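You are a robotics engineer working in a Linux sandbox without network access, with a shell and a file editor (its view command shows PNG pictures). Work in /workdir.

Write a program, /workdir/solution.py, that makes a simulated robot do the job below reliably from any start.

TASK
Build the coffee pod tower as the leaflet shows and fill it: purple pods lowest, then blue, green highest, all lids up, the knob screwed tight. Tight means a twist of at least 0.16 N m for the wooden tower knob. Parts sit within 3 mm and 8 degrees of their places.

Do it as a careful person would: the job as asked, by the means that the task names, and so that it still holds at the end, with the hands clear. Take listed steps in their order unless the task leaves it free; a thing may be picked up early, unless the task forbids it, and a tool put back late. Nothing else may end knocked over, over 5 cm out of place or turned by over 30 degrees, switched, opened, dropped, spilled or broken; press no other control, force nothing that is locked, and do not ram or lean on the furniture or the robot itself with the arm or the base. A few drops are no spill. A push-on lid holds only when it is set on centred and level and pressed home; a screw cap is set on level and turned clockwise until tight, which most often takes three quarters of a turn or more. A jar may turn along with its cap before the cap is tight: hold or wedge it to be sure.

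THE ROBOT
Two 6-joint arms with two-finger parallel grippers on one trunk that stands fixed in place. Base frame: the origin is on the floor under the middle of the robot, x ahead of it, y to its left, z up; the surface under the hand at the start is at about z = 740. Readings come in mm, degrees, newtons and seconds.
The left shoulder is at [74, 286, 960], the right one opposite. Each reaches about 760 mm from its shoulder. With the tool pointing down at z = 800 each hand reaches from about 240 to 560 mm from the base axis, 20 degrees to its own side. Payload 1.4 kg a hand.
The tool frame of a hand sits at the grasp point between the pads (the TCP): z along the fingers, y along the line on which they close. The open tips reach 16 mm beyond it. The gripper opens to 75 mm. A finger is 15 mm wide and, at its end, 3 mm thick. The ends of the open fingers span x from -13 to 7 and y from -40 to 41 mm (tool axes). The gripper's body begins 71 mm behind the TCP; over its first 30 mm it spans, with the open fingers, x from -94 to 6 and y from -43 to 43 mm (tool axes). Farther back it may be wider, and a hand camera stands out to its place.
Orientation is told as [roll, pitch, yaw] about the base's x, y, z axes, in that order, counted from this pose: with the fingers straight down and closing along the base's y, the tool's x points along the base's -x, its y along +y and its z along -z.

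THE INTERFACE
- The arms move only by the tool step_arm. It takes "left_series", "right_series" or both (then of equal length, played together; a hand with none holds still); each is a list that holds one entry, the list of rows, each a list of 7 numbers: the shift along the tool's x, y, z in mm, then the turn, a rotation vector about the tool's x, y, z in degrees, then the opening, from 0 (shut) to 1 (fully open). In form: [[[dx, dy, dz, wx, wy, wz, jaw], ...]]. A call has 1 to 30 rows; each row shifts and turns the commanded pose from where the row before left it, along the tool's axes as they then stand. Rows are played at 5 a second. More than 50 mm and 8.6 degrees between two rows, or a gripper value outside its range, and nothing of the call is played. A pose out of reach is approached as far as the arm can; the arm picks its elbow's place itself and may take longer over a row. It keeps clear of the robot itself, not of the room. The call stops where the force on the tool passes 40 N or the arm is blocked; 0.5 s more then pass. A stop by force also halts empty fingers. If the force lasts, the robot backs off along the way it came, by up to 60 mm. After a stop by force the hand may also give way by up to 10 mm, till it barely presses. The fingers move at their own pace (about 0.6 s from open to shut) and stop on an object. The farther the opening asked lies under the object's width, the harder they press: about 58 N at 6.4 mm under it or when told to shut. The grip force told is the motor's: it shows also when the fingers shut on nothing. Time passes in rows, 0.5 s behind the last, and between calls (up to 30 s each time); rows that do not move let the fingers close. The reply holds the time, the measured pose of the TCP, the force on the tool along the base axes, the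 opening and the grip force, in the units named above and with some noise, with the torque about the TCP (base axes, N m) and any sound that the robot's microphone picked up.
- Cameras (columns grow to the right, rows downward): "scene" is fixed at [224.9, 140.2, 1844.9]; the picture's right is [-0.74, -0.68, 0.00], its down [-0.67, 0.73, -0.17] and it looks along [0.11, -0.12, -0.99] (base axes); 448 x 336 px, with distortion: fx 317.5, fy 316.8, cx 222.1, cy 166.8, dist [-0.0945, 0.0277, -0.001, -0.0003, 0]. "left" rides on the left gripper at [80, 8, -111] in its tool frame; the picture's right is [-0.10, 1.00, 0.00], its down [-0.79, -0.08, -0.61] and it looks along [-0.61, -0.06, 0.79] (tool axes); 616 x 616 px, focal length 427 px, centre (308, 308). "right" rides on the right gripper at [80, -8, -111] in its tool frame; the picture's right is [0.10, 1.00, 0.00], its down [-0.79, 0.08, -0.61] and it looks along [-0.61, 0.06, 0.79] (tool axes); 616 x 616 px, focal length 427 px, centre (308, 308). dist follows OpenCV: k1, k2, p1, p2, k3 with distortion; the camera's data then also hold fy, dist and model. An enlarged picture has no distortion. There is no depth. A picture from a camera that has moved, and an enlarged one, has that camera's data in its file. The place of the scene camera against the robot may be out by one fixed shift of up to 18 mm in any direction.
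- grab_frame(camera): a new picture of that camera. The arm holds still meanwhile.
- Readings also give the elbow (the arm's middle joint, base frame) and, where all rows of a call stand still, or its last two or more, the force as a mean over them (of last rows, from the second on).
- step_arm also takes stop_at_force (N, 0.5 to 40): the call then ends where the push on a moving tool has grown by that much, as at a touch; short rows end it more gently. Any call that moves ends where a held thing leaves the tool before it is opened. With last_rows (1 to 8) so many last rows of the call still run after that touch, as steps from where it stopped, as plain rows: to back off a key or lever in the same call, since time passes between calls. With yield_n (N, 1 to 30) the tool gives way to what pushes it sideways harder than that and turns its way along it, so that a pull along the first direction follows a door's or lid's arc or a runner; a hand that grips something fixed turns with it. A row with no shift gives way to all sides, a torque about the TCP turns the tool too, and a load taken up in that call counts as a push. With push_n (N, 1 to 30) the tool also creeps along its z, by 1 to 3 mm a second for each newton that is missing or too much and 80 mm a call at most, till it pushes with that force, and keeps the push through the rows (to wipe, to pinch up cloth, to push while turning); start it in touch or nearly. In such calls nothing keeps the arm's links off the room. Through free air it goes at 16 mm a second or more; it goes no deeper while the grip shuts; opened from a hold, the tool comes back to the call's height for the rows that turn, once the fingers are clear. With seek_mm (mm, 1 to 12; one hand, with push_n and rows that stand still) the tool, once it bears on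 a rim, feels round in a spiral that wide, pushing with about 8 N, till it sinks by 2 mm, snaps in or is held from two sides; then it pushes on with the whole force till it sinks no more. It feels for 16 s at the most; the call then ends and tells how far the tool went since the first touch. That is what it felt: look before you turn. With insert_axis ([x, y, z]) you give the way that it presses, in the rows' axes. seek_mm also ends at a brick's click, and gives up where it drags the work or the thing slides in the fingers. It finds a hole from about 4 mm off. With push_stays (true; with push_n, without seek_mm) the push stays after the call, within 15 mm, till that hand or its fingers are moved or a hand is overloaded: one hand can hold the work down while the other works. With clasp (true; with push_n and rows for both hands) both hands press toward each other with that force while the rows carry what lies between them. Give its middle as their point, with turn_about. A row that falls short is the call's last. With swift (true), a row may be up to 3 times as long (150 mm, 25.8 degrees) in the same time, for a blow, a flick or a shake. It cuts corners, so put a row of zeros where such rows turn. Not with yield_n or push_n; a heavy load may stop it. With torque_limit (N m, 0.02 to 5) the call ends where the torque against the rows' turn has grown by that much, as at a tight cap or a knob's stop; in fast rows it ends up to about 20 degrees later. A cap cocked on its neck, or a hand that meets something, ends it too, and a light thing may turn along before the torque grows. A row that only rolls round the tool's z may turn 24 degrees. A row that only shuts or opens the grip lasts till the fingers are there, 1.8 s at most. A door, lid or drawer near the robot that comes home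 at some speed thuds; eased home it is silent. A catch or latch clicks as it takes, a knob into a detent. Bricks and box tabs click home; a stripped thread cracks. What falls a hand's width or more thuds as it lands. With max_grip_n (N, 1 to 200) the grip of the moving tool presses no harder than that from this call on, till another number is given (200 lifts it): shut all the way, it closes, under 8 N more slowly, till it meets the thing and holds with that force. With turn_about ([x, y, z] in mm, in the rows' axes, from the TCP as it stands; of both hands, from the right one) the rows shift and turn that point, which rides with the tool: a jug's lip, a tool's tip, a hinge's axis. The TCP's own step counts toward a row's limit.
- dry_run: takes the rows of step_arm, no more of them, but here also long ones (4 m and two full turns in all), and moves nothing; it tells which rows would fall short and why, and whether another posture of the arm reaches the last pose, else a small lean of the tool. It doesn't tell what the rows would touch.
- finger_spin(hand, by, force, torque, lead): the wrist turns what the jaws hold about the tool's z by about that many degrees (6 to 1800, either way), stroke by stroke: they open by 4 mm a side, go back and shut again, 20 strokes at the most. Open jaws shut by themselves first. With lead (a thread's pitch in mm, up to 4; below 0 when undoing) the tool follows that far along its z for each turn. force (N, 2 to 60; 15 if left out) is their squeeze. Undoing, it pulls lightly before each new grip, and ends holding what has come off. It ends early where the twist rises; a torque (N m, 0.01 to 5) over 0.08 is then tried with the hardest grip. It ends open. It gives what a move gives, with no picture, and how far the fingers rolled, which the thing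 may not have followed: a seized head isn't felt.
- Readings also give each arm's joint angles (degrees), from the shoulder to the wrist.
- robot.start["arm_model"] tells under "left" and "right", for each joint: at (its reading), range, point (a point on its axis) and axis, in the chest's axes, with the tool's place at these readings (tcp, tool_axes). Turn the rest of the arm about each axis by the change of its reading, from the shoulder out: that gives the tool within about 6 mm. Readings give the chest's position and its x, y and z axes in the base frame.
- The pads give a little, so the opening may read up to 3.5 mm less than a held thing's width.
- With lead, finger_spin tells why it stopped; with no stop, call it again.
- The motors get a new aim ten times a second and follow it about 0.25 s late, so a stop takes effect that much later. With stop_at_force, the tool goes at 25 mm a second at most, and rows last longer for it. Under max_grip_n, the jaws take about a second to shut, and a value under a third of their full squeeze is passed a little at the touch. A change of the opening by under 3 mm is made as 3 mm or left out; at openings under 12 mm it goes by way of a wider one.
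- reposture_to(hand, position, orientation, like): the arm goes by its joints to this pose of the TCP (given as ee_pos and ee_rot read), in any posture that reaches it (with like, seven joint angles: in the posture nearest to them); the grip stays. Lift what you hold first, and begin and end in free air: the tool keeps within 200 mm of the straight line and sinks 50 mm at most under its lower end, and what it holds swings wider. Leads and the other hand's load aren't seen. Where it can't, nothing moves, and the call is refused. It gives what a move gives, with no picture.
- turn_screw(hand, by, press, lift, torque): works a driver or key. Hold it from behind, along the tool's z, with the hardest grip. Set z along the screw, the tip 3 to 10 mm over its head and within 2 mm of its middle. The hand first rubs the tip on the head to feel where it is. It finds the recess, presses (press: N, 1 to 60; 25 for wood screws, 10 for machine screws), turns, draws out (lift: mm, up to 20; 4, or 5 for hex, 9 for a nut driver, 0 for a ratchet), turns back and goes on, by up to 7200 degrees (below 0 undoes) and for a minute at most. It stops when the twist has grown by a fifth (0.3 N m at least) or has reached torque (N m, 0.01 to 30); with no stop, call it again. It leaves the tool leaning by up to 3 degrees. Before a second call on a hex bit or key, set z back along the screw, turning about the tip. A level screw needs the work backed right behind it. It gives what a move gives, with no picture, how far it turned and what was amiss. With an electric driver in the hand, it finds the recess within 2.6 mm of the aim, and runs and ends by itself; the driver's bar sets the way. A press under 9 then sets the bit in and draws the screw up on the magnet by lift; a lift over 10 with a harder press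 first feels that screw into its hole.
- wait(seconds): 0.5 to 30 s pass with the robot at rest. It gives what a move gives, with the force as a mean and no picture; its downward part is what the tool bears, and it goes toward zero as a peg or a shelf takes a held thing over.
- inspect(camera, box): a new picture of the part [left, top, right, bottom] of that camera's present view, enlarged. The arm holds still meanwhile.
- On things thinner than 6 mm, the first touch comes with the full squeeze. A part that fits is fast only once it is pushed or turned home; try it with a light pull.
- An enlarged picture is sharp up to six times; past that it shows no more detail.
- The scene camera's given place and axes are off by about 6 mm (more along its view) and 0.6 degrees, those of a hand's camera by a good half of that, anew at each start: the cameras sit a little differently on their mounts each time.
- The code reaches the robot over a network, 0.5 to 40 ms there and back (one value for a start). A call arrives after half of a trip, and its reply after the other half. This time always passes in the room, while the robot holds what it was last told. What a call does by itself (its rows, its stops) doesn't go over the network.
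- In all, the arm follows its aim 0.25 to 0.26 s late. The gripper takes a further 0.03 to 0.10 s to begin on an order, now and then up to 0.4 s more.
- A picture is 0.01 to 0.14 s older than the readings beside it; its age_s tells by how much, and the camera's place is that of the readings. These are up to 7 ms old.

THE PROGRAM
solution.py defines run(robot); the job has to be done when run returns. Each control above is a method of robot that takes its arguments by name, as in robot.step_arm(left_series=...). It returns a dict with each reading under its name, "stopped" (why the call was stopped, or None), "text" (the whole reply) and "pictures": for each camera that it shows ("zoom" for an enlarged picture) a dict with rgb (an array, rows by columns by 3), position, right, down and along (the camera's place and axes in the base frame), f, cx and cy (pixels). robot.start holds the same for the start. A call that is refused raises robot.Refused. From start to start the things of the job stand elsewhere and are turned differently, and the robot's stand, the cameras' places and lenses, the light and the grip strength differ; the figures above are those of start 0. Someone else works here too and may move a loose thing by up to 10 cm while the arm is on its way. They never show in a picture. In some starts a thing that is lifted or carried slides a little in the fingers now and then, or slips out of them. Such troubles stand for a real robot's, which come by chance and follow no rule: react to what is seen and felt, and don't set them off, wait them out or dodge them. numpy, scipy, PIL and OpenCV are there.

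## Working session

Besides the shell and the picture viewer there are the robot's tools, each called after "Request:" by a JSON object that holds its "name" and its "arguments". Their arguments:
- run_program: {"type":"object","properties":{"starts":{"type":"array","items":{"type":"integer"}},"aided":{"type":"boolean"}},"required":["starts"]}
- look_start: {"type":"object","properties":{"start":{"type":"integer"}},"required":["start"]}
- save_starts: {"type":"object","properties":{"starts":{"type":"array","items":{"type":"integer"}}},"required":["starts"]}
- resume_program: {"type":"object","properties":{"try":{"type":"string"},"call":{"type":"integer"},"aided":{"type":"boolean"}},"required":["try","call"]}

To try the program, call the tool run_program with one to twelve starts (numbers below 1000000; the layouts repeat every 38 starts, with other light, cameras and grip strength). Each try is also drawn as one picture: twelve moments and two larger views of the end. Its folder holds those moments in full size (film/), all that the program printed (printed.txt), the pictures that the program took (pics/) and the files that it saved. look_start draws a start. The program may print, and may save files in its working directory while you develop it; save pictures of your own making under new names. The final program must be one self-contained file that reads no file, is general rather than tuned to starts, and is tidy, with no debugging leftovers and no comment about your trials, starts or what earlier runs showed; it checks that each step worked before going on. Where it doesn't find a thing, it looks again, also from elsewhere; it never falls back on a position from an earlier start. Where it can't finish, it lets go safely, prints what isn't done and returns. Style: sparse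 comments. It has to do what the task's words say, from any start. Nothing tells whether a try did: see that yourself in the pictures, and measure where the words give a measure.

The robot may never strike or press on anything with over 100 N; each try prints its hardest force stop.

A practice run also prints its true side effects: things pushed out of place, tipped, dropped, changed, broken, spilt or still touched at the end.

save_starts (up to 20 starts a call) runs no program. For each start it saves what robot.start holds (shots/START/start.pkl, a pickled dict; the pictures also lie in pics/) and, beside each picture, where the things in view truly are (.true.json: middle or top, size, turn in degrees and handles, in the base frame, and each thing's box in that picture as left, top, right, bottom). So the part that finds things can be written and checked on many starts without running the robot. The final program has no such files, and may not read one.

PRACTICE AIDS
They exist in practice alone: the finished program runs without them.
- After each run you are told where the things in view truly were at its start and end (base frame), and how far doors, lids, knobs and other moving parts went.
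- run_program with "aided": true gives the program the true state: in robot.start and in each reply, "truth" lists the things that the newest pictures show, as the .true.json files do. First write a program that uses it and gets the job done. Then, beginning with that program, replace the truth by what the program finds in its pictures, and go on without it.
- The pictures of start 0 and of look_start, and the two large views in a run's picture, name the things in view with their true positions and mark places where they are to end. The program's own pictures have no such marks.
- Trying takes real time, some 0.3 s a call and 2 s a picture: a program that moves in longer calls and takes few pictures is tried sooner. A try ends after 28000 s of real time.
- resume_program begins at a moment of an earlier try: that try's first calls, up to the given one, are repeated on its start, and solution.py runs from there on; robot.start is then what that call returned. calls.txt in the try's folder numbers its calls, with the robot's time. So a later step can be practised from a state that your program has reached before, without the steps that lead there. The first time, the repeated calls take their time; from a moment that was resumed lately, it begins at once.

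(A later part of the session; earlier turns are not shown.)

```bash
cd /workdir && cat src/c_plan.py src/d_see.py
```

```text
TABLE = 740.
PLATE, MAST = (168., 872.), (0., 0., 30., 2000.)
# Outlines as (radius, height) from the bottom up.
SHAPE = {
    'pod': [(18, 0), (20.3, 22), (25.5, 45)],
    'sleeve': [(10, 0), (10, 20), (10, 40)],
    'washer': [(13, 0), (13, 8)],
    'knob': [(9, 0), (15.6, 11), (16.75, 13.8), (17.25, 23), (13.75, 30)],
    'tier': [(74, 0), (74, 13), (11.2, 22)],
    'foot': [(74, 0), (74, 10), (13, 16), (6, 17), (7, 200), (3, 222)],
}


class Thing:
    def __init__(self, kind, p, R=np.eye(3), colour=None):
        self.kind, self.p, self.R, self.colour = kind, np.array(p, float), R, colour
        self.height = SHAPE[kind][-1][1]
        self.radius = max(r for r, _ in SHAPE[kind])

    def __str__(self):
        return f'{self.colour} {self.kind}' if self.colour else self.kind

    def moved(self, p, R=None):
        return Thing(self.kind, p, self.R if R is None else R, self.colour)

    def seen_from(self, p, R):
        return self.moved(R.T @ (self.p - p), R.T @ self.R)

    def set_in(self, p, R):
        return self.moved(p + R @ self.p, R @ self.R)

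    def take_pose(self, other):
        self.p, self.R = other.p, other.R

    def same(self, other):
        return self.kind == other.kind and norm(self.middle() - other.middle()) < max(.7 * self.radius, 14)

    def lean(self):
        return deg(np.arccos(np.clip(self.R[2, 2], -1, 1)))

    def fallen(self):
        return self.lean() > 12 and self.kind not in ('tier', 'foot')

    def point(self, h):
        return self.p + h * self.R[:, 2]

    def middle(self):
        return self.point(self.height / 2)

    def flipped(self):
        return self.moved(self.point(self.height), self.R * [1, -1, -1])

    def laid(self, p, R):
        """The thing turned like this, with its middle over p and its lowest point level with p."""
        thing = self.moved(0 * UP, R)
        return thing.moved(p - at(thing.middle(), thing.skin()[:, 2].min()))

    def skin(self):
        rings = [r * heading(np.linspace(0, 360, int(r / 2) + 6, endpoint=False)) + h * UP for r, h in SHAPE[self.kind]]
        return self.p + np.concatenate(rings) @ self.R.T

    def solids(self):
        """Upright cylinders (x, y, radius, top) that hold the thing."""
        if self.lean() < 12:
            return [(*self.p[:2], r, self.p[2] + h) for r, h in SHAPE[self.kind][1:]]
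        middle, skin = self.middle(), self.skin()
        return [(*middle[:2], apart(skin, middle).max(), skin[:, 2].max())]


def block(*spans, step=9.):
    """Points over the faces of a box."""
    sides = [np.linspace(a, b, int((b - a) / step) + 2) for a, b in spans]
    points = np.stack(np.meshgrid(*sides, indexing='ij'), -1)
    outer = np.ones(points.shape[:3], bool)
    outer[1:-1, 1:-1, 1:-1] = False
    return points[outer]


def hand_points(opening, side):
    """Points of the fingers and of the rest of the hand, in the tool's axes."""
    fingers = []
    for z in np.linspace(16, -60, 10):
        back = np.interp(z, [-52, -38, 16], [-95, -60, -5])
        thick = np.interp(z, [-50, 16], [27, 3])
        for x in np.linspace(back, 7, int((7 - back) / 9) + 2):
            fingers += [(x, s * (opening / 2 + y), z) for s in (-1, 1) for y in (0, thick)]
    wide = max(46, opening / 2 + 28)
    body = [block((-95, 8), (-wide, wide), (-86, -64), step=11), block((-95, -16), (-28, 28), (-150, -100), step=22),
            block((8, 70), (4 * side - 8, 4 * side + 8), (-126, -118), step=11),
            block((69, 103), (8 * side - 15, 8 * side + 15), (-138, -104), step=11)]
    return np.array(fingers), np.concatenate(body)


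def gap(points, solids, radius=0.):
    """Least distance from each set of points to the cylinders."""
    points = points.astype(np.float32)
    least = np.full(points.shape[:-2], 60.)
    low, high = points.reshape(-1, 3).min(0) - 60 - radius, points.reshape(-1, 3).max(0) + 60 + radius
    for x, y, r, top in np.float32(solids):
        if top > low[2] and low[0] - r < x < high[0] + r and low[1] - r < y < high[1] + r:
            out, over = np.hypot(points[..., 0] - x, points[..., 1] - y) - r, points[..., 2] - top
            d = np.where((out > 0) & (over > 0), np.hypot(out, over), np.maximum(out, over))
            least = np.minimum(least, d.min(-1) - radius)
    return least


def over_plate(points):
    """Least distance from each set of points to the plate that carries the arms."""
    ahead, over = points[..., 0] - PLATE[0], points[..., 2] - PLATE[1]
    return np.where((ahead > 0) & (over > 0), np.hypot(ahead, over), np.maximum(ahead, over)).min(-1)


def pose(stance):
    """A stance is the TCP's x, y, z with the tool's yaw and tilt."""
    return stance[..., :3], aim(stance[..., 3], stance[..., 4])


def stances(p, point, yaw, tilt):
    """Stances that bring this point of the tool to p."""
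    yaw, tilt = np.broadcast_arrays(np.array(yaw, float), np.array(tilt, float))
    tcp = p - (aim(yaw, tilt) @ np.array(point, float)[..., None])[..., 0]
    return np.concatenate([tcp, yaw[..., None], tilt[..., None]], -1)


def lifted(stance, dz):
    return stance + np.array([0, 0, dz, 0, 0])


class Planner(Arm):
    rear = np.inf

    def __init__(self, robot, name):
        super().__init__(robot, name)
        self.shunned = []

    def stance(self):
        p, R = self.tool(self.goal)
        yaw = bearing(R[:, 1]) - 90
        return np.array([*p, wrap(yaw), deg(np.arctan2(-R[:, 2] @ heading(yaw), -R[2, 2]))])

    def polar(self, s):
        a = bearing(s[..., :3] - self.base)
        return np.stack([a, apart(s, self.base), s[..., 2], wrap(s[..., 3] - a), s[..., 4]], -1)

    def unpolar(self, c):
        c = np.asarray(c, float)
        xy = self.base[:2] + c[..., 1:2] * heading(c[..., 0])[..., :2]
        return np.concatenate([xy, np.stack([c[..., 2], c[..., 0] + c[..., 3], c[..., 4]], -1)], -1)

    def reach(self, stances):
        with np.errstate(invalid='ignore'):
            return slack(self.solve(*pose(stances)))

    def room(self, stances, solids, opening, moving=False):
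        """Clearance of the arm at each stance; on the move also of the load, and from low things that may have been moved."""
        p, R = pose(stances)
        fingers, body = hand_points(opening, self.side)
        if moving and self.load:
            fingers = np.concatenate([fingers, self.load.skin()])
        points = p[..., None, :] + np.concatenate([fingers, body]) @ np.swapaxes(R, -1, -2)
        _, _, joints, W = forward(self.base, np.nan_to_num(inverse(self.base, p, R)))
        elbow, knuckle, wrist = (joints[..., k, :] for k in (1, 2, 3))
        links = [wrist + W @ [x, 0, 10] for x in (0, 30, 58)] + [knuckle + t * (elbow - knuckle) for t in np.arange(0, .9, .12)]
        ground = points[..., 0 if moving else len(fingers):, 2].min(-1) - TABLE - (38 if moving else 14)
        leaflet = (self.rear + .6 * (points[..., 2] - TABLE) - points[..., 0]).min(-1)
        links, solids = np.stack(links, -2), [*solids, MAST]
        column = (*self.base[:2], 80, self.base[2] + 30)
        return np.min([gap(points, solids + [column]), gap(links, solids, 42.), over_plate(points), over_plate(links) - 42, ground, leaflet], 0)

    def rate(self, options, solids, opening, rise, extra=0.):
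        """Cost and index of the best of these stances from which the hand can go straight up by rise."""
        cost = np.full(len(options), np.inf)
        reach = np.minimum(self.reach(options), self.reach(lifted(options, rise)))
        good = reach > 4
        if good.any():
            room = np.min([self.room(lifted(options[good], dz), solids, opening) for dz in np.linspace(0, rise, 3)], 0)
            cost[good] = np.where(room > 3, 20 / np.clip(room, 3, 20), np.inf) + 15 / np.minimum(reach[good], 25)
            _, radius, _, twist, tilt = self.polar(options).T
            cost += extra + np.square((radius - 360) / 150) + np.square(twist / 80) + np.abs(tilt + 10) / 60
            for stance, penalty in self.shunned:
                cost[(apart(options, stance) < 15) & (np.abs(wrap(options[:, 3] - stance[3])) < 25)] += penalty
        return cost.min(), cost.argmin()

    def viewpoint(self, p, solids, twist=0., tilt=0., distance=190.):
        """A free stance from which the camera sees p, as near as may be to the wishes."""
        twists, tilts, distances = (part.ravel() for part in np.meshgrid(np.arange(-120, 121, 15), np.arange(-40, 21, 10), (170, 200, 240, 290, 350, 420)))
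        points = self.lens()[0] + distances[:, None] * [-.34, 0, .94]
        options = stances(p, points, bearing(p - self.base) + twists, tilts)
        order = np.argsort(np.abs(twists - twist) / 30 + np.abs(tilts - tilt) / 10 + np.abs(distances - distance) / 40)
        options = options[order][self.reach(options[order]) > 6]
        for k in range(0, len(options), 25):
            for stance in options[k:k + 25][self.room(options[k:k + 25], solids, self.opening(), True) > 22]:
                return stance
        raise Trouble('no place to look from')

    def length(self, a, b):
        d = a - b
        return norm(np.stack([rad(d[..., 0]) * (a[..., 1] + b[..., 1]) / 2, d[..., 1], d[..., 2], 3 * d[..., 3], 4 * d[..., 4]], -1), axis=-1)

    def between(self, a, b, step):
        return self.unpolar(a + np.linspace(0, 1, int(self.length(a, b) / step) + 2)[:, None] * (b - a))

    def route(self, start, end, solids):
        """Polar corner points of a short, clear way between two stances."""
        opening = max(self.opening(), 75 * self.jaw)
        ends = np.array([start, end])
        a, b = self.polar(ends)
        room, reach = self.room(ends, solids, opening, True), self.reach(ends)

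        def clear(stances):
            away = norm(stances[:, None, :3] - ends[:, :3], axis=-1)
            return ((self.reach(stances) > np.minimum(1.5, (reach - 1 + .03 * away).min(1)))
                    & (self.room(stances, solids, opening, True) > np.minimum(margin, (room - 1.5 + .2 * away).min(1))))

        def free(one, other):
            return all(clear(self.between(one, other, step)).all() for step in (45, 8))

        rungs = [(r, z, keep) for z in (max(a[2], b[2]) + 10, 930, 1000, 1030) for r, keep in ((900, 1), (390, 1), (290, .3))]
        ladder = [[c[0], min(c[1], r), max(c[2], z), c[3] * keep, c[4] * keep] for c in (a, b) for r, z, keep in rungs]
        rng = np.random.default_rng(0)
        t = rng.choice([0, 0, .25, .5, .75, 1, 1], (200, 1))
        vias = a + t * (b - a) + rng.uniform([-20, -200, -30, -40, -25], [20, 50, 220, 40, 10], (200, 5)) * rng.uniform(.2, 1, (200, 1))
        for margin, count, rounds in ((16, 0, 300), (16, 100, 900), (9, 200, 1500)):
            if free(a, b):
                return [a, b]
            nodes = np.unique(np.concatenate([ladder, vias[:count]]), axis=0)
            nodes = np.concatenate([[a, b], nodes[clear(self.unpolar(nodes))]])
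            cost, checked = self.length(nodes[:, None], nodes[None]) + 50, set()
            for _ in range(rounds):
                total, before = dijkstra(cost, indices=0, return_predecessors=True)
                if np.isinf(total[1]):
                    break
                way = [1]
                while way[0] != 0:
                    way.insert(0, before[way[0]])
                for i, j in sorted(zip(way, way[1:]), key=min):
                    if (i, j) not in checked and not free(nodes[i], nodes[j]):
                        cost[i, j] = cost[j, i] = np.inf
                        break
                    checked.add((i, j))
                else:
                    return nodes[way]
        self.shunned.append((end, np.inf))
        raise Trouble('there is no clear way')

    def travel(self, stance, solids, step=32.):
        way = self.route(self.stance(), stance, solids)
        path = []
        for a, b in zip(way, way[1:]):
            q = self.solve(*pose(self.between(a, b, step)[1:]))
            path += [*q, q[-1]]
        path = [np.clip(q, LOW + .01, HIGH - .01) for q in path if slack(q) > -20]
        self.lag = np.zeros(6)
        self.shunned.append((stance, 3))
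        self.play(path)
        self.shunned.pop()


AREA = np.array([[130., -580.], [790., 840.]])
HUES = {'purple': 277., 'blue': 211., 'green': 138.}
RISE, FALL, EDGE, RIDGE = range(4)
SEAT, DISC, RING, PRINT = 50.1, 4., 12.8, 20.35
TIP, POST = TABLE + 222, 9.9
ROUND = heading(np.arange(0, 360, 5))
# Radius and height of the circle by which each kind is spotted.
MARK = {'pod': (PRINT, 45), 'sleeve': (8.75, 40), 'washer': (13, 5), 'knob': (16.5, 21), 'disc': (74, 4), 'ring': (21.3, RING)}
# Circles on which a kind's colour is read, and its range of hue, saturation and value.
PAINT = {
    'pod': ((17, 18, 23), 45, (100, .07, .3), (310, 1, 1)),
    'sleeve': ((8.75,), 40, (0, 0, .45), (360, .42, 1)),
    'washer': ((7, 9, 11), 8, (32, .35, .25), (66, 1, 1)),
    'knob': ((4, 8, 12), 30, (4, .17, .12), (34, .8, .72)),
    'tier': ((28, 40, 52, 64), DISC, (0, 0, 0), (360, .3, .62)),
    'foot': ((28, 40, 52, 64), 9, (0, 0, 0), (360, .3, .62)),
}
# How far a fit may shift (mm) and turn (degrees) a thing that stands on the table.
LOOSE = {
    'pod': (3, 3, .5, 1, 1, .01), 'sleeve': (3, 3, .15, .3, .3, .01), 'washer': (3, 3, .15, .7, .7, .01),
    'knob': (3, 3, .15, 3, 3, .01), 'tier': (3, 3, .5, .1, .1, 5), 'foot': (3, 3, .3, .05, .05, .01),
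}
CLOSE = {kind: (4, 4, 1.5) + spread[3:] for kind, spread in LOOSE.items()} | {'tier': (4, 4, 2, .4, .4, 4)}


def seats(tier, h=0.):
    return tier.p + (SEAT * heading(np.arange(45, 360, 90)) + h * UP) @ tier.R.T


def lathe(profile):
    return np.concatenate([r * ROUND + h * UP for r, h in profile])


def contour(thing, eye):
    """Points, tangents, outward directions and sorts of the edges that show from eye, in the thing's frame."""
    eye = (eye - thing.p) @ thing.R
    parts = []

    def circle(middle, r, count, sort, side=0):
        out = heading(np.arange(count) * 360 / count)
        facing = out @ (eye - middle) / max(eye[2] - middle[2], apart(eye, middle))
        keep = (eye[2] > middle[2] + .15 * apart(eye, middle)) & ((facing > .25) if side > 0 else (facing < -.12) if side else np.ones(count, bool))
        parts.append((middle + r * out[keep], np.cross(UP, out[keep]), out[keep], np.full(keep.sum(), sort)))

    def flanks(middle, r, heights):
        if apart(eye, middle) > max(eye[2], 2 * r):
            out = np.repeat(heading(bearing(eye - middle) + deg(np.arccos(r / apart(eye, middle))) * np.array([1, -1])), len(heights), 0)
            parts.append((middle + r * out + np.tile(heights, 2)[:, None] * UP, 0 * out + UP, out, np.full(len(out), RISE)))

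    def flatten(points):
        rays = (points - eye) @ np.linalg.svd((thing.height / 2 * UP - eye)[None])[2].T
        return np.float32(rays[:, 1:] / np.abs(rays[:, :1]))

    def outline(profile, count, sort, beside=None):
        skin = lathe(profile)
        flat = flatten(skin)
        hull = cv2.convexHull(flat, returnPoints=False)[:, 0]
        hull = np.append(hull, hull[0])
< truncated lines 319-400 >
... np.array([picture['cx'], picture['cy']]) - .5
        self.settle()

    def settle(self):
        """Takes over the arm's present calibration."""
        self.p, self.R = self.arm.eye(self.q)
        p, R = self.arm.tool(self.q)
        fingers = hand_points(self.opening, self.arm.side)[0]
        plate = block((-60, 8), (-200, 200), (-66, -60), step=400)
        self.free = np.ones(self.image.shape[:2], np.float32)
        self.free[:2] = self.free[:, :2] = self.free[:, -2:] = 0
        for part in (fingers[fingers[:, 1] > 0], fingers[fingers[:, 1] < 0], plate):
            self.hide(p + part @ R.T, 3 if self.arm.fitted else 10)
        self.free[int(self.project(p + R @ [8, 0, -60])[1]):] = 0

    def hide(self, points, margin=3):
        if ((points - self.p) @ self.R[:, 2]).min() > 5:
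            hull = cv2.convexHull(np.int32(self.project(points)))
            cv2.fillConvexPoly(self.free, hull, 0)
            cv2.polylines(self.free, [hull], True, 0, 2 * margin)

    def project(self, points):
        local = (points - self.p) @ self.R
        return self.f * local[..., :2] / np.maximum(local[..., 2:], 1) + self.c

    def ray(self, uv):
        """Unit direction in the camera's axes."""
        ray = np.append((uv - self.c) / self.f, 1)
        return ray / norm(ray)

    def sample(self, uv, image=None):
        uv = np.float32(uv).reshape(-1, uv.shape[-2], 2)
        return cv2.remap(self.image if image is None else image, uv, None, cv2.INTER_LINEAR)

    def shows(self, points):
        return self.sample(self.project(points), self.free)[0] > .99

    def flat(self, low, high, step):
        """The picture laid onto the level rectangle from low to high, and where that is good."""
        K = np.array([[self.f, 0, self.c[0]], [0, self.f, self.c[1]], [0, 0, 1]])
        H = K @ self.R.T @ np.array([[step, 0, 0], [0, step, 0], low - self.p]).T
        size = tuple(int(n) for n in (high - low)[:2] / step)
        image, free = (cv2.warpPerspective(layer, H, size, flags=cv2.INTER_LINEAR | cv2.WARP_INVERSE_MAP) for layer in (self.image, self.free))
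        x, y = np.ogrid[:size[0], :size[1]]
        ahead = H[2, 0] * x + H[2, 1] * y + H[2, 2] > 0
        near = np.hypot(low[0] + step * x - self.p[0], low[1] + step * y - self.p[1]) < 1.9 * (self.p[2] - low[2])
        return image, (free > .99) & (ahead & near).T

    def spot(self, kind, base=TABLE + 2, near=None, within=120., least=.42):
        """Places at which the round mark of an upright thing of this kind seems to show, the best first."""
        radius, height = MARK[kind]
        step = 2.5 if kind == 'disc' else 1.4 if radius > 12 else 1.
        grid = np.stack(np.meshgrid(*(np.arange(a, b, 20) for a, b in AREA.T), base + height), -1).reshape(-1, 3)
        grid = grid[self.shows(grid) & (apart(grid, self.p) < 1.8 * (self.p[2] - base - height))]
        if near is not None:
            grid = grid[apart(grid, near) < within + radius + 15]
        if not len(grid):
            return []
        low, high = grid.min(0) - [30, 30, 0], grid.max(0) + 30
        image, valid = self.flat(low, high, step)
        red, green, blue = np.moveaxis(np.log(image + 10), -1, 0)
        if kind in ('pod', 'sleeve', 'ring'):
            score = votes(np.minimum(np.minimum(red, green), blue), valid, radius / step, 1.2, .012, True)
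        elif kind == 'washer':
            score = votes(green - blue, valid, radius / step, 1.5, .05)
        else:
            score = votes(-red - green, valid, radius / step, 1.6, .09)
        size = int(radius / step) | 1
        rows, columns = np.nonzero((score > least) & (score == cv2.dilate(score, np.ones((size, size), np.uint8))))
        found = [(score[i, j], at(low + [step * j, step * i, 0], base)) for i, j in zip(rows, columns)]
        return [p for _, p in sorted(found, key=lambda f: -f[0]) if near is None or apart(p, near) < within][:30]

    def covered(self, points, owner):
        """Which of the owner's points lie behind other things."""
        hidden = np.zeros(len(points), bool)
        for thing in self.things:
            if thing.same(owner) or apart(thing.p, owner.p) > thing.radius + owner.radius + apart(owner.p, self.p):
                continue
            radii, heights = np.transpose(SHAPE[thing.kind])
            h = np.arange(1, thing.height + .1, 3.5)
            local, eye = (points - thing.p) @ thing.R, (self.p - thing.p) @ thing.R
            t = (h - local[:, 2:]) / (eye[2] - local[:, 2:])
            off = np.hypot(*(local[:, k:k + 1] + t * (eye[k] - local[:, k:k + 1]) for k in (0, 1)))
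            hidden |= ((t > .01) & (t < 1) & (off < np.interp(h, heights, radii) + 1)).any(1)
        return hidden

    def edges(self, thing, reach):
        """The thing's contour points, and for each the nearest strong edge across it."""
        local, along, out, sort = contour(thing, self.p)
        points = thing.p + local @ thing.R.T
        uv = self.project(points)
        normal = (self.project(points + .1 * along @ thing.R.T) - uv)[:, ::-1] * [1, -1]
        normal /= norm(normal, axis=1, keepdims=True) + 1e-9
        normal *= np.sign(((self.project(points + .1 * out @ thing.R.T) - uv) * normal).sum(1, keepdims=True))
        t = np.arange(-reach - 2.5, reach + 2.51, .5)
        lines = uv[:, None] + t[:, None] * normal[:, None]
        colours, free = self.sample(lines), self.sample(lines, self.free) > .99
        shown = free[:, len(t) // 2 - 4:len(t) // 2 + 5].all(1) & ~self.covered(points, thing)
        slope, white = colours[:, 7:-3] - colours[:, 3:-7], colours.min(2)
        ridge = 2 * white[:, 5:-5] - white[:, :-10] - white[:, 10:]
        reply = np.choose(sort[:, None], [slope.mean(2), -slope.mean(2), norm(slope, axis=2) / 1.7, ridge]) * free[:, 5:-5]
        t, each = t[5:-5], np.arange(len(uv))
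        peaks = np.where((reply[:, 1:-1] >= reply[:, :-2]) & (reply[:, 1:-1] > reply[:, 2:]), reply[:, 1:-1], 0)
        k = (peaks * np.exp(-(t[1:-1] / reach) ** 2)).argmax(1) + 1
        a, b, c = (reply[each, k + d] for d in (-1, 0, 1))
        offset = t[k] + np.clip(.25 * (a - c) / np.minimum(a - 2 * b + c, -1e-6), -.5, .5)
        return points, uv + offset[:, None] * normal, normal, shown, shown & (peaks[each, k - 1] > 4.5), offset, sort

    def pull(self, points, found, normal):
        """How far the points miss the edges found for them, and how that changes as they move."""
        seen = (points - self.p) @ self.R
        slopes = self.f * np.c_[normal / seen[:, 2:], -(normal * seen[:, :2]).sum(1) / seen[:, 2] ** 2] @ self.R.T
        return ((self.project(points) - found) * normal).sum(1), slopes

    def fit(self, things, spread, reaches=(5, 3, 2), others=()):
        """The things moved as one onto their edges; spread tells how far they may shift (mm) and turn (degrees)."""
        pivot, moved = things[-1].middle() if things[-1].fallen() else things[-1].point(things[-1].height), np.zeros(6)
        weights = np.diag(1 / np.square(np.array(spread, float)))

        def placed():
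            R = spin(moved[3:])
            return [thing.moved(pivot + moved[:3] + R @ (thing.p - pivot), R @ thing.R) for thing in things]

        for reach in reaches:
            seen = []
            for view in (self, *others):
                points, found, normal, _, good, _, sort = (np.concatenate(part) for part in zip(*(view.edges(thing, reach) for thing in placed())))
                if good.sum() >= 8:
                    seen.append((view, (points[good] - pivot - moved[:3]) @ spin(moved[3:]), found[good], normal[good], np.where(sort[good] == EDGE, 1., 2.5)))
            for _ in range(4 * bool(seen)):
                A, b = weights, weights @ moved
                for view, local, found, normal, trust in seen:
                    arms = local @ spin(moved[3:]).T
                    miss, pull = view.pull(pivot + moved[:3] + arms, found, normal)
                    slopes = np.c_[pull, rad(np.cross(arms, pull))]
                    weight = trust / (1 + (miss / (reach / 4)) ** 2)
                    A, b = A + slopes.T @ (slopes * weight[:, None]), b + slopes.T @ (weight * miss)
                moved -= np.linalg.solve(A, b)
        return placed()

    def hue(self, thing):
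        """The thing's hue in the picture, or None if its colour doesn't suit its kind."""
        radii, height, low, high = PAINT[thing.kind]
        points = thing.p + np.concatenate([r * heading(np.arange(0, 360, 15)) + height * UP for r in radii]) @ thing.R.T
        if thing.fallen():
            points = thing.middle() + thing.radius * (.4 * UP + .25 * ROUND) + np.linspace(-.2, .2, len(ROUND))[:, None] * thing.height * thing.R[:, 2]
        colours = self.sample(self.project(points))[0][self.shows(points) & ~self.covered(points, thing)]
        if len(colours) > 5:
            hsv = cv2.cvtColor(np.median(colours, 0)[None, None] / 255, cv2.COLOR_RGB2HSV)[0, 0]
            if (hsv >= low).all() and (hsv <= high).all():
                return hsv[0]

    def match(self, thing, painted=True):
        """The share of the thing's contour that is in view, and how well that part agrees with the picture."""
        _, _, _, shown, good, offset, sort = self.edges(thing, 3)
        hit = good & (np.abs(offset) < .9)
        share = np.mean([hit[sort == k].sum() / max(shown[sort == k].sum(), 8) for k in np.unique(sort)])
        sight = self.p - thing.point(thing.height)
        return shown.mean(), share * (not painted or sight[2] < .42 * norm(sight) or self.hue(thing) is not None)

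    def follow(self, thing, spread, tries=((7, 4, 2), (15, 11, 7, 4, 3, 2)), painted=True):
        """The thing where it shows near its expected place, with the share in view and the match."""
        results = [(thing, 0., 0.)]
        for reaches in tries:
            if results[-1][2] < .7 and self.shows(thing.skin()).any():
                fitted, = self.fit([thing], spread, reaches)
                results.append((fitted, *self.match(fitted, painted)))
        return max(results[::-1], key=lambda result: result[2])

    def post(self, foot, low):
        """The level direction across the line of sight, and how far along it the post shows beside its place."""
        across = np.cross(UP, foot.p - self.p) / apart(foot.p, self.p)
        offsets, heights = np.arange(-26, 26.1, .2), np.arange(max(low + 6, TIP - 110), TIP - 33)
        uv = self.project(at(foot.p, 0) + offsets[:, None] * across + heights[:, None, None] * UP)
        strip, free = self.sample(uv), self.sample(uv, self.free) > .99
        free = free[:, 3:] & free[:, :-3]
        edges = (np.sqrt(norm(strip[:, 3:] - strip[:, :-3], axis=2)) * free).sum(0) / np.maximum(free.sum(0), 12)
        offsets, sides = offsets[:-3] + .3, np.abs(across @ foot.R)
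        halves = 4.35 * sides.sum() + .6 * sides.max() + np.arange(-.3, .31, .1)
        pairs = np.array([[np.interp(offsets + s * half, offsets, edges, 0, 0) for s in (-1, 1)] for half in halves])
        scores = (pairs.min(1) + .3 * pairs.max(1)).max(0) / 1.3
        if scores.max() < 1.5 * np.median(edges[free.any(0)]):
            raise Trouble('the post does not show')
        return across, offsets[scores.argmax()]

    def guesses(self, kind, base, near, within):
        if kind not in ('tier', 'foot'):
            return [Thing(kind, p) for p in self.spot(kind, base, near, within)]
        found = []
        for p in self.spot('disc', base, near, within):
            if self.hue(Thing(kind, p)) is not None:
                rings = [ring for ring in self.spot('ring', base, p, 58, .5) if apart(ring, p) > 42]
                if kind == 'tier' and len(rings) > 1:
                    yaw = bearing(heading(4 * bearing(np.array(rings[:4]) - p)).sum(0)) / 4 - 45
                    found.append(Thing(kind, p, turn(2, rad(yaw))))
                elif kind == 'foot' and len(rings) < 2:
                    found.append(Thing(kind, p))
        return found

    def find(self, kind, base=TABLE + 2, near=None, within=120.):
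        """The upright things of this kind that clearly show."""
        spread = LOOSE[kind] if self.arm.fitted else (6, 6, 12, 4, 4, 5)
        found = []
        for guess in self.guesses(kind, base, near, within):
            if self.hue(guess) is not None:
                thing, = self.fit([guess], spread)
                seen, share = self.match(thing)
                if seen > .45 and share > .66 and all(apart(thing.p, other.p) > thing.radius for other in found):
                    if kind == 'pod':
                        thing.colour = min(HUES, key=lambda name: abs(HUES[name] - self.hue(thing)))
                    found.append(thing)
        return found

    def tumbled(self, name, ground):
        """Guesses at a thing of this name that lies anyhow over one of the ground's points, the best first."""
        model = Thing(name.split()[-1], 0 * UP)
        gy, gx = np.gradient(cv2.GaussianBlur(np.log(self.image + 10), (0, 0), 1.), axis=(0, 1))
        grain = np.dstack([(gx * gx - gy * gy).sum(2), (2 * gx * gy).sum(2)])
        grain *= self.free[..., None] / (norm(grain, axis=2, keepdims=True) + .002)
        for thing in self.things:
            for uv in np.int32(self.project(thing.p + contour(thing, self.p)[0] @ thing.R.T)).tolist():
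                cv2.circle(grain, uv, 3, (0, 0), -1)
        grain = cv2.GaussianBlur(grain, (0, 0), 2.5)
        paint = self.free * (cv2.inRange(cv2.cvtColor(self.image / 255, cv2.COLOR_RGB2HSV), *PAINT[model.kind][2:]) > 0)
        ground = ground[apart(ground, self.p) < np.minimum(1.1 * (self.p[2] - ground[:, 2]), 350)]
        ground = ground[self.sample(self.project(ground + model.radius * UP), cv2.blur(paint, (15, 15)))[0] > .3]
        cells = np.unique(ground // [90, 90, 30], axis=0, return_inverse=True)[1].ravel()
        angles = [(0, 0), (0, 180)] + [(yaw, lean) for lean in (45, 85) for yaw in range(0, 360, 15)]
        poses = [model.laid(0 * UP, turn(2, rad(yaw)) @ turn(1, rad(lean))) for yaw, lean in angles]
        scores = np.zeros((len(ground), len(poses)))
        for cell in np.unique(cells):
            places = ground[cells == cell]
            middle = places.mean(0)
            for k, thing in enumerate(poses):
                points, along = (part @ thing.R.T for part in contour(thing, self.p - middle)[:2])
                points = points + thing.p
                angle = 2 * bearing(self.project(middle + points + .1 * along) - self.project(middle + points))
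                scores[cells == cell, k] = -(self.sample(self.project(places[:, None] + points), grain) * heading(angle)[:, :2]).sum(2).mean(1)
        guesses, best = [], scores.max(1)
        while len(guesses) < 8 and best.max(initial=0) > .12:
            k = best.argmax()
            thing = poses[scores[k].argmax()]
            guesses.append((thing.moved(thing.p + ground[k]), best[k]))
            best[apart(ground, ground[k]) < 9] = 0
        return guesses
```

```bash
cd /workdir && sed -n 55,150p src/d_see.py
```

```text
    def outline(profile, count, sort, beside=None):
        skin = lathe(profile)
        flat = flatten(skin)
        hull = cv2.convexHull(flat, returnPoints=False)[:, 0]
        hull = np.append(hull, hull[0])
        run = np.append(0, np.cumsum(norm(np.diff(flat[hull], axis=0), axis=1)))
        t = np.arange(count) * run[-1] / count
        points, ahead, behind = (np.stack([np.interp((t + d) % run[-1], run, c) for c in skin[hull].T], 1) for d in np.array([0, .2, -.2]) * t[1])
        along, out = (v / norm(v, axis=1, keepdims=True) for v in (ahead - behind, points - skin.mean(0)))
        keep = np.ones(count, bool)
        if beside:
            other = cv2.convexHull(flatten(lathe(beside)))
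            keep = np.array([cv2.pointPolygonTest(other, uv, False) < 0 for uv in flatten(points).tolist()])
        parts.append((points[keep], along[keep], out[keep], np.full(keep.sum(), sort)))

    top = thing.height * UP
    if thing.kind == 'pod':
        circle(top, PRINT, 64, RIDGE)
        body, flange = [(17.2, 0), (18, 1.2), (22.1, 43)], [(25.5, 43.2), (25.5, 45)]
        outline(body, 40, EDGE, flange)
        outline(flange, 32, EDGE, body if eye[2] < 60 else None)
    elif thing.kind == 'sleeve' and thing.fallen():
        outline(SHAPE['sleeve'], 48, EDGE)
        circle(top, 7.5, 16, EDGE)
    elif thing.kind == 'sleeve':
        circle(top, 7.5, 28, RISE)
        circle(top, 10, 28, FALL)
        outline(SHAPE['sleeve'], 36, EDGE)
    elif thing.kind == 'washer':
        outline([(12.1, 0), (13, .9), (13, 7.1), (12.1, 8)], 48, EDGE)
        circle(top, 5, 12, EDGE)
    elif thing.kind == 'knob':
        outline(SHAPE['knob'][1:], 56, EDGE)
        outline([(9, 0), (9, 9)], 44, EDGE, SHAPE['knob'][1:])
        circle(top, SHAPE['knob'][-1][0], 40, EDGE, 1)
    elif thing.kind == 'foot':
        outline([(74, 0), (74, 9)], 90, RISE)
        circle(15 * UP, 13, 32, FALL)
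    else:
        outline([(73.4, 0), (74, .6), (74, DISC - .6), (73.4, DISC)], 90, RISE)
        rings = SEAT * heading(np.arange(45, 360, 90))
        for seat in rings:
            circle(seat + RING * UP, 20, 36, RISE, -1)
            circle(seat + 13.2 * UP, 22.9, 30, FALL, 1)
            circle(seat + 3.8 * UP, 22.9, 30, RISE, 1)
            flanks(seat, 22.9, np.linspace(5.5, 10.5, 5))
        circle(21.5 * UP, 11.05, 24, FALL, 1)
        flanks(0 * UP, 10.8, np.linspace(6, 19, 8))
        parts = [np.concatenate(part) for part in zip(*parts)]
        points, free = parts[0], True
        sight = eye - points
        for middle, r, h in [(seat, 22.9, 13.6) for seat in rings] + [(0 * UP, 11, 22.4)]:
            t = ((middle - points)[:, :2] * sight[:, :2]).sum(1) / apart(eye, points) ** 2
            t = np.clip(t, 0, np.maximum(h - points[:, 2], 0) / sight[:, 2])
            free &= (apart(points + t[:, None] * sight, middle) > r + 1.2) | (apart(points, middle) < r + .1)
        return [part[free] for part in parts]
    return [np.concatenate(part) for part in zip(*parts)]


def votes(feature, valid, radius, blur, level, ridge=False):
    """How well each pixel is the middle of a circle that is higher inside, or of a bright ring."""
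    feature = cv2.GaussianBlur(feature, (0, 0), blur)
    valid = cv2.erode(np.uint8(valid), np.ones((int(3 * blur) * 2 + 1,) * 2, np.uint8)).astype(np.float32)
    gy, gx = np.gradient(feature * blur / level)
    if ridge:
        (gxy, gxx), gyy = np.gradient(gx * blur), np.gradient(gy * blur, axis=0)
    pad, (rows, columns) = int(radius) + 1, feature.shape
    score, count = np.zeros((2, rows + 2 * pad, columns + 2 * pad), np.float32)
    for c, s, _ in np.float32(heading(np.arange(0, 180, 15))):
        if ridge:
            main = gxx * -(c * c) - gxy * (2 * c * s) - gyy * (s * s)
            cross = gxx + gyy + main
        else:
            main, cross = gx * -c - gy * s, gy * c - gx * s
        vote = valid * main / np.sqrt(1 + main * main + 4 * cross * cross)
        for side in (1, -1):
            x, y = (pad - side * int(round(radius * t)) for t in (c, s))
            score[y:y + rows, x:x + columns] += vote if ridge or side > 0 else -vote
            count[y:y + rows, x:x + columns] += valid
    return (score / np.maximum(count, 16))[pad:-pad, pad:-pad]


class View:
    def __init__(self, arm, picture, things=()):
        self.arm, self.q, self.opening, self.things = arm, arm.joints(), arm.opening(), list(things)
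        self.image = cv2.GaussianBlur(picture['rgb'].astype(np.float32), (0, 0), .7)
        self.f, self.c = picture['f'], np.array([picture['cx'], picture['cy']]) - .5
        self.settle()

    def settle(self):
        """Takes over the arm's present calibration."""
        self.p, self.R = self.arm.eye(self.q)
        p, R = self.arm.tool(self.q)
        fingers = hand_points(self.opening, self.arm.side)[0]
        plate = block((-60, 8), (-200, 200), (-66, -60), step=400)
```

```bash
cd /workdir && cat src/e_map.py
```

```text
STEPS = [name for colour in HUES for name in ('tier', *4 * [f'{colour} pod'], 'sleeve')] + ['washer', 'knob']
PARTS = ['foot'] + STEPS


class Survey:
    """Works out from many pictures both where things stand and how the arms differ from their readings."""

    def __init__(self, arms):
        self.arms, self.views, self.marks = arms, [], []

    def add(self, view):
        """Notes what shows in the view; view.things tells what is expected."""
        found = [thing for kind in SHAPE for thing in view.find(kind)]
        for thing in view.things:
            if not any(thing.same(other) for other in found):
                fitted, seen, share = view.follow(thing, CLOSE[thing.kind])
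                if seen > .5 and share > .66:
                    found.append(fitted)
        view.found = [thing.seen_from(view.p, view.R) for thing in found]
        for thing in view.found:
            height = {'tier': RING, 'foot': 12, 'knob': 21}.get(thing.kind, thing.height)
            for p in seats(thing, RING) if thing.kind == 'tier' else [thing.point(height)]:
                self.marks.append((len(self.views), str(thing), height, p / norm(p)))
        self.views.append(view)

    def review(self):
        """Goes through all the pictures again with the present calibration."""
        views, self.views, self.marks = self.views, [], []
        for view in views:
            self.add(view)

    def rays(self, xs):
        """Origin and direction of each mark's line of sight, with these calibrations."""
        index, _, _, rays = zip(*self.marks)
        p, R = np.zeros((len(self.views), 3)), np.zeros((len(self.views), 3, 3))
        for arm, x in zip(self.arms, xs):
            own = [k for k, view in enumerate(self.views) if view.arm is arm]
            if own:
                p[own], R[own] = arm.eye(np.array([self.views[k].q for k in own]), x)
        return p[list(index)], np.einsum('nij,nj->ni', R[list(index)], np.array(rays))

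    def places(self, xs):
        p, d = self.rays(xs)
        z = TABLE + 3 + np.array([mark[2] for mark in self.marks])
        return p + d * ((z - p[:, 2]) / d[:, 2])[:, None]

    def alike(self):
        index, names = (np.array([mark[k] for mark in self.marks]) for k in (0, 1))
        return (names[:, None] == names) & (index[:, None] != index)

    def sides(self):
        return np.array([self.views[mark[0]].arm.side for mark in self.marks])

    def search(self, pairs, which, values):
        """Tries values for some of the joint offsets, and keeps those with which the pairs of marks agree best."""
        x = np.array([arm.x for arm in self.arms])
        places = self.places(x)
        i, j = np.nonzero(np.triu(self.alike() & pairs & (apart(places[:, None], places[None]) < 130)))
        trials = np.stack(np.meshgrid(*values), -1).reshape(-1, len(values))
        scores = []
        for x[which] in trials:
            places = self.places(x)
            scores.append(np.exp(-(apart(places[i], places[j]) / 10) ** 2).sum() - .02 * np.square(x[which]).sum())
        x[which] = trials[np.argmax(scores)]
        for arm, part in zip(self.arms, x):
            arm.x = part

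    def groups(self, within, together):
        """Rows that tell which marks are one and the same point."""
        places = self.places([arm.x for arm in self.arms])
        sides = self.sides()
        near = self.alike() & (apart(places[:, None], places[None]) < within) & (together | (sides[:, None] == sides))
        rows = []
        while near.any():
            k = near.sum(1).argmax()
            row = near[k] | (np.arange(len(near)) == k)
            near[row], near[:, row] = False, False
            rows.append(row)
        return np.array(rows)

    def adjust(self, within, together=True, sure=False):
        rows = self.groups(within, together)
        group, used = np.nonzero(rows)
        heights = np.array([self.marks[row.argmax()][2] for row in rows])
        levels, doubt = np.full(len(rows), TABLE + 3), np.full(len(rows), 2.)
        prior, spread = np.tile(Arm.PRIOR, 2), np.tile(Arm.SPREAD, 2)
        ranges = norm(self.places([arm.x for arm in self.arms]) - self.rays([arm.x for arm in self.arms])[0], axis=1)[used]
        error = .25 + ranges / 800

        def misses(x):
            p, d = (part[used] for part in self.rays(x.reshape(2, -1)))
            across = np.eye(3) - d[:, :, None] * d[:, None]
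            weighed = across / error[:, None, None] ** 2
            A = np.einsum('gn,nij->gij', rows[:, used] & (group == np.arange(len(rows))[:, None]), weighed) + np.outer(UP, UP) / doubt[:, None, None] ** 2
            b = np.zeros((len(rows), 3))
            np.add.at(b, group, np.einsum('nij,nj->ni', weighed, p))
            points = np.linalg.solve(A, (b + UP * ((levels + heights) / doubt ** 2)[:, None])[..., None])[..., 0]
            return np.einsum('nij,nj->ni', across, points[group] - p), points[:, 2] - heights

        def residuals(x):
            off, bases = misses(x)
            return np.r_[(off / error[:, None]).ravel(), (bases - levels) / doubt, (x - prior) / spread]

        x, plain = np.concatenate([arm.x for arm in self.arms]), error
        for _ in range(4):
            off, bases = misses(x)
            size = norm(off, axis=1) / plain
            error = plain * np.sqrt(1 + (size / max(1.5, 2 * np.median(size))) ** 2)
            if sure:
                levels = np.where(bases > TABLE + 2, TABLE + 4, TABLE)
                doubt = .4 + np.abs(bases - levels) / 2
            x = least_squares(residuals, x, x_scale=spread, max_nfev=3).x
        for arm, part in zip(self.arms, x.reshape(2, -1)):
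            arm.x = part

    def calibrate(self):
        if not self.arms[0].fitted:
            sides, wide, narrow = self.sides(), np.arange(-9, 9.1, 1.5), np.arange(-4, 4.1, .5)
            for k, arm in enumerate(self.arms):
                self.search(np.outer(sides == arm.side, sides == arm.side), np.s_[k, 3:6], [(-2.5, 0, 2.5), wide, wide])
            self.adjust(20, False)
            self.search(sides[:, None] != sides, np.s_[:, 0], [narrow, narrow])
            self.adjust(20)
        self.adjust(12)
        self.adjust(9, sure=True)
        for arm in self.arms:
            arm.fitted = True
        for view in self.views:
            view.settle()

    def things(self):
        """The parts that the newest pictures bear out best."""
        guesses = []
        for view in self.views[::-1]:
            for thing in view.found:
                thing = thing.set_in(view.p, view.R)
                ray = thing.point(thing.height) - view.p
                p = at(view.p + ray * (TABLE + 3 + thing.height - view.p[2]) / ray[2], TABLE + 3)
                if thing.kind == 'foot':
                    p = at(thing.p, TABLE)
                if not any(str(other) == str(thing) and apart(other.p, p) < 14 for other in guesses):
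                    guesses.append(Thing(thing.kind, p, turn(2, rad(bearing(thing.R[:, 0]))), thing.colour))
        scores = []
        for thing in guesses:
            shares, places = [], []
            for view in self.views[::-1]:
                view.things = [other for other in guesses if apart(other.p, thing.p) > other.radius + thing.radius]
                if len(shares) < 5 and apart(view.p, thing.p) < 1.6 * (view.p[2] - TABLE):
                    fitted, seen, share = view.follow(thing, LOOSE[thing.kind])
                    if seen > .5:
                        shares.append(share)
                        if share > .6:
                            places.append(fitted)
            weights = .65 ** np.arange(len(shares))
            scores.append(weights @ shares / (weights.sum() + .3))
            if places:
                thing.take_pose(places[0])
        things = []
        for k in np.argsort(scores)[::-1]:
            thing = guesses[k]
            free = all(apart(thing.p, other.p) > .7 * (thing.radius + other.radius) for other in things)
            if scores[k] > .33 and free and [str(other) for other in things].count(str(thing)) < PARTS.count(str(thing)):
                things.append(thing)
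        return things


class Ground:
    """Finds the two square trays by their colours."""
    STEP, HALF, RIM = 4., 173., 8.

    def __init__(self, views, things):
        low, high = at(AREA[0], TABLE + 2), at(AREA[1], TABLE + 2)
        layers = {}
        for view in views:
            for thing in things:
                view.hide(thing.skin() if thing.kind != 'foot' else thing.p + thing.radius * ROUND, 5)
            image, valid = view.flat(low, high, self.STEP)
            view.settle()
            layers.setdefault(view.arm, []).append(np.ma.array(np.diff(np.log(image + 8)), mask=~np.dstack([valid, valid])))
        left, right = (np.ma.median(np.ma.array(stack), 0) for stack in layers.values())
        right += np.ma.median((left - right).reshape(-1, 2), 0).filled(0)
        tint = np.ma.mean(np.ma.array([left, right]), 0)
        self.points = low + self.STEP * np.stack([*np.indices(tint.shape[:2])[::-1], np.zeros(tint.shape[:2])], -1)
        outside = np.array([apart(self.points, thing.p) - thing.radius for thing in things])
        misses = []
        for kind in ('pod', 'tier', 'foot'):
            around = outside[[thing.kind == kind for thing in things]].min(0)
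            misses.append(norm(tint.data - np.ma.median(tint[(around > 4) & (around < 14)], 0).data, axis=2))
        sort = np.where(np.min(misses, 0) < .15, np.argmin(misses, 0), 2)
        known = ~tint.mask[..., 0]
        self.trays = [self.square(np.float32(known * ((sort == k) - .4)), np.median([thing.p for thing in things if thing.kind == kind], 0))
                      for k, kind in enumerate(('pod', 'tier'))]
        self.front, self.back = (np.min([p[0] for p, _ in self.trays]) + d for d in (-self.HALF, self.HALF))

    def square(self, member, near):
        offsets = self.STEP * np.moveaxis(np.indices((111, 111))[::-1] - 55, 0, -1)
        turns = turn(2, rad(np.arange(-8, 8.1)))[:, :2, :2]
        scores = []
        for R in turns:
            out = np.abs(offsets @ R).max(-1) - self.HALF
            scores.append(cv2.filter2D(member, -1, -np.tanh(out / 3) * np.exp(-(out / 25) ** 2)) * (apart(self.points, near) < 150))
        k, row, column = np.unravel_index(np.argmax(scores), np.shape(scores))
        return self.points[row, column, :2], turns[k]

    def outside(self, p):
        """How far p lies outside the nearer tray."""
        return np.min([np.abs((p[..., :2] - middle) @ R).max(-1) for middle, R in self.trays], 0) - self.HALF

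    def level(self, p):
        return TABLE + 4 * (self.outside(p) < 0)

    def rim(self, p):
        return np.abs(self.outside(p) + self.RIM / 2) - self.RIM / 2

    def room(self, p):
        """Radius of the level ground round p, on a tray or between the two."""
        (right, _), (left, _) = self.trays
        between = np.min([p[..., 0] - self.front + 20, self.back - p[..., 0], p[..., 1] - right[1], left[1] - p[..., 1]], 0)
        return np.where(self.outside(p) < 0, self.rim(p), np.minimum(self.rim(p), between))
```

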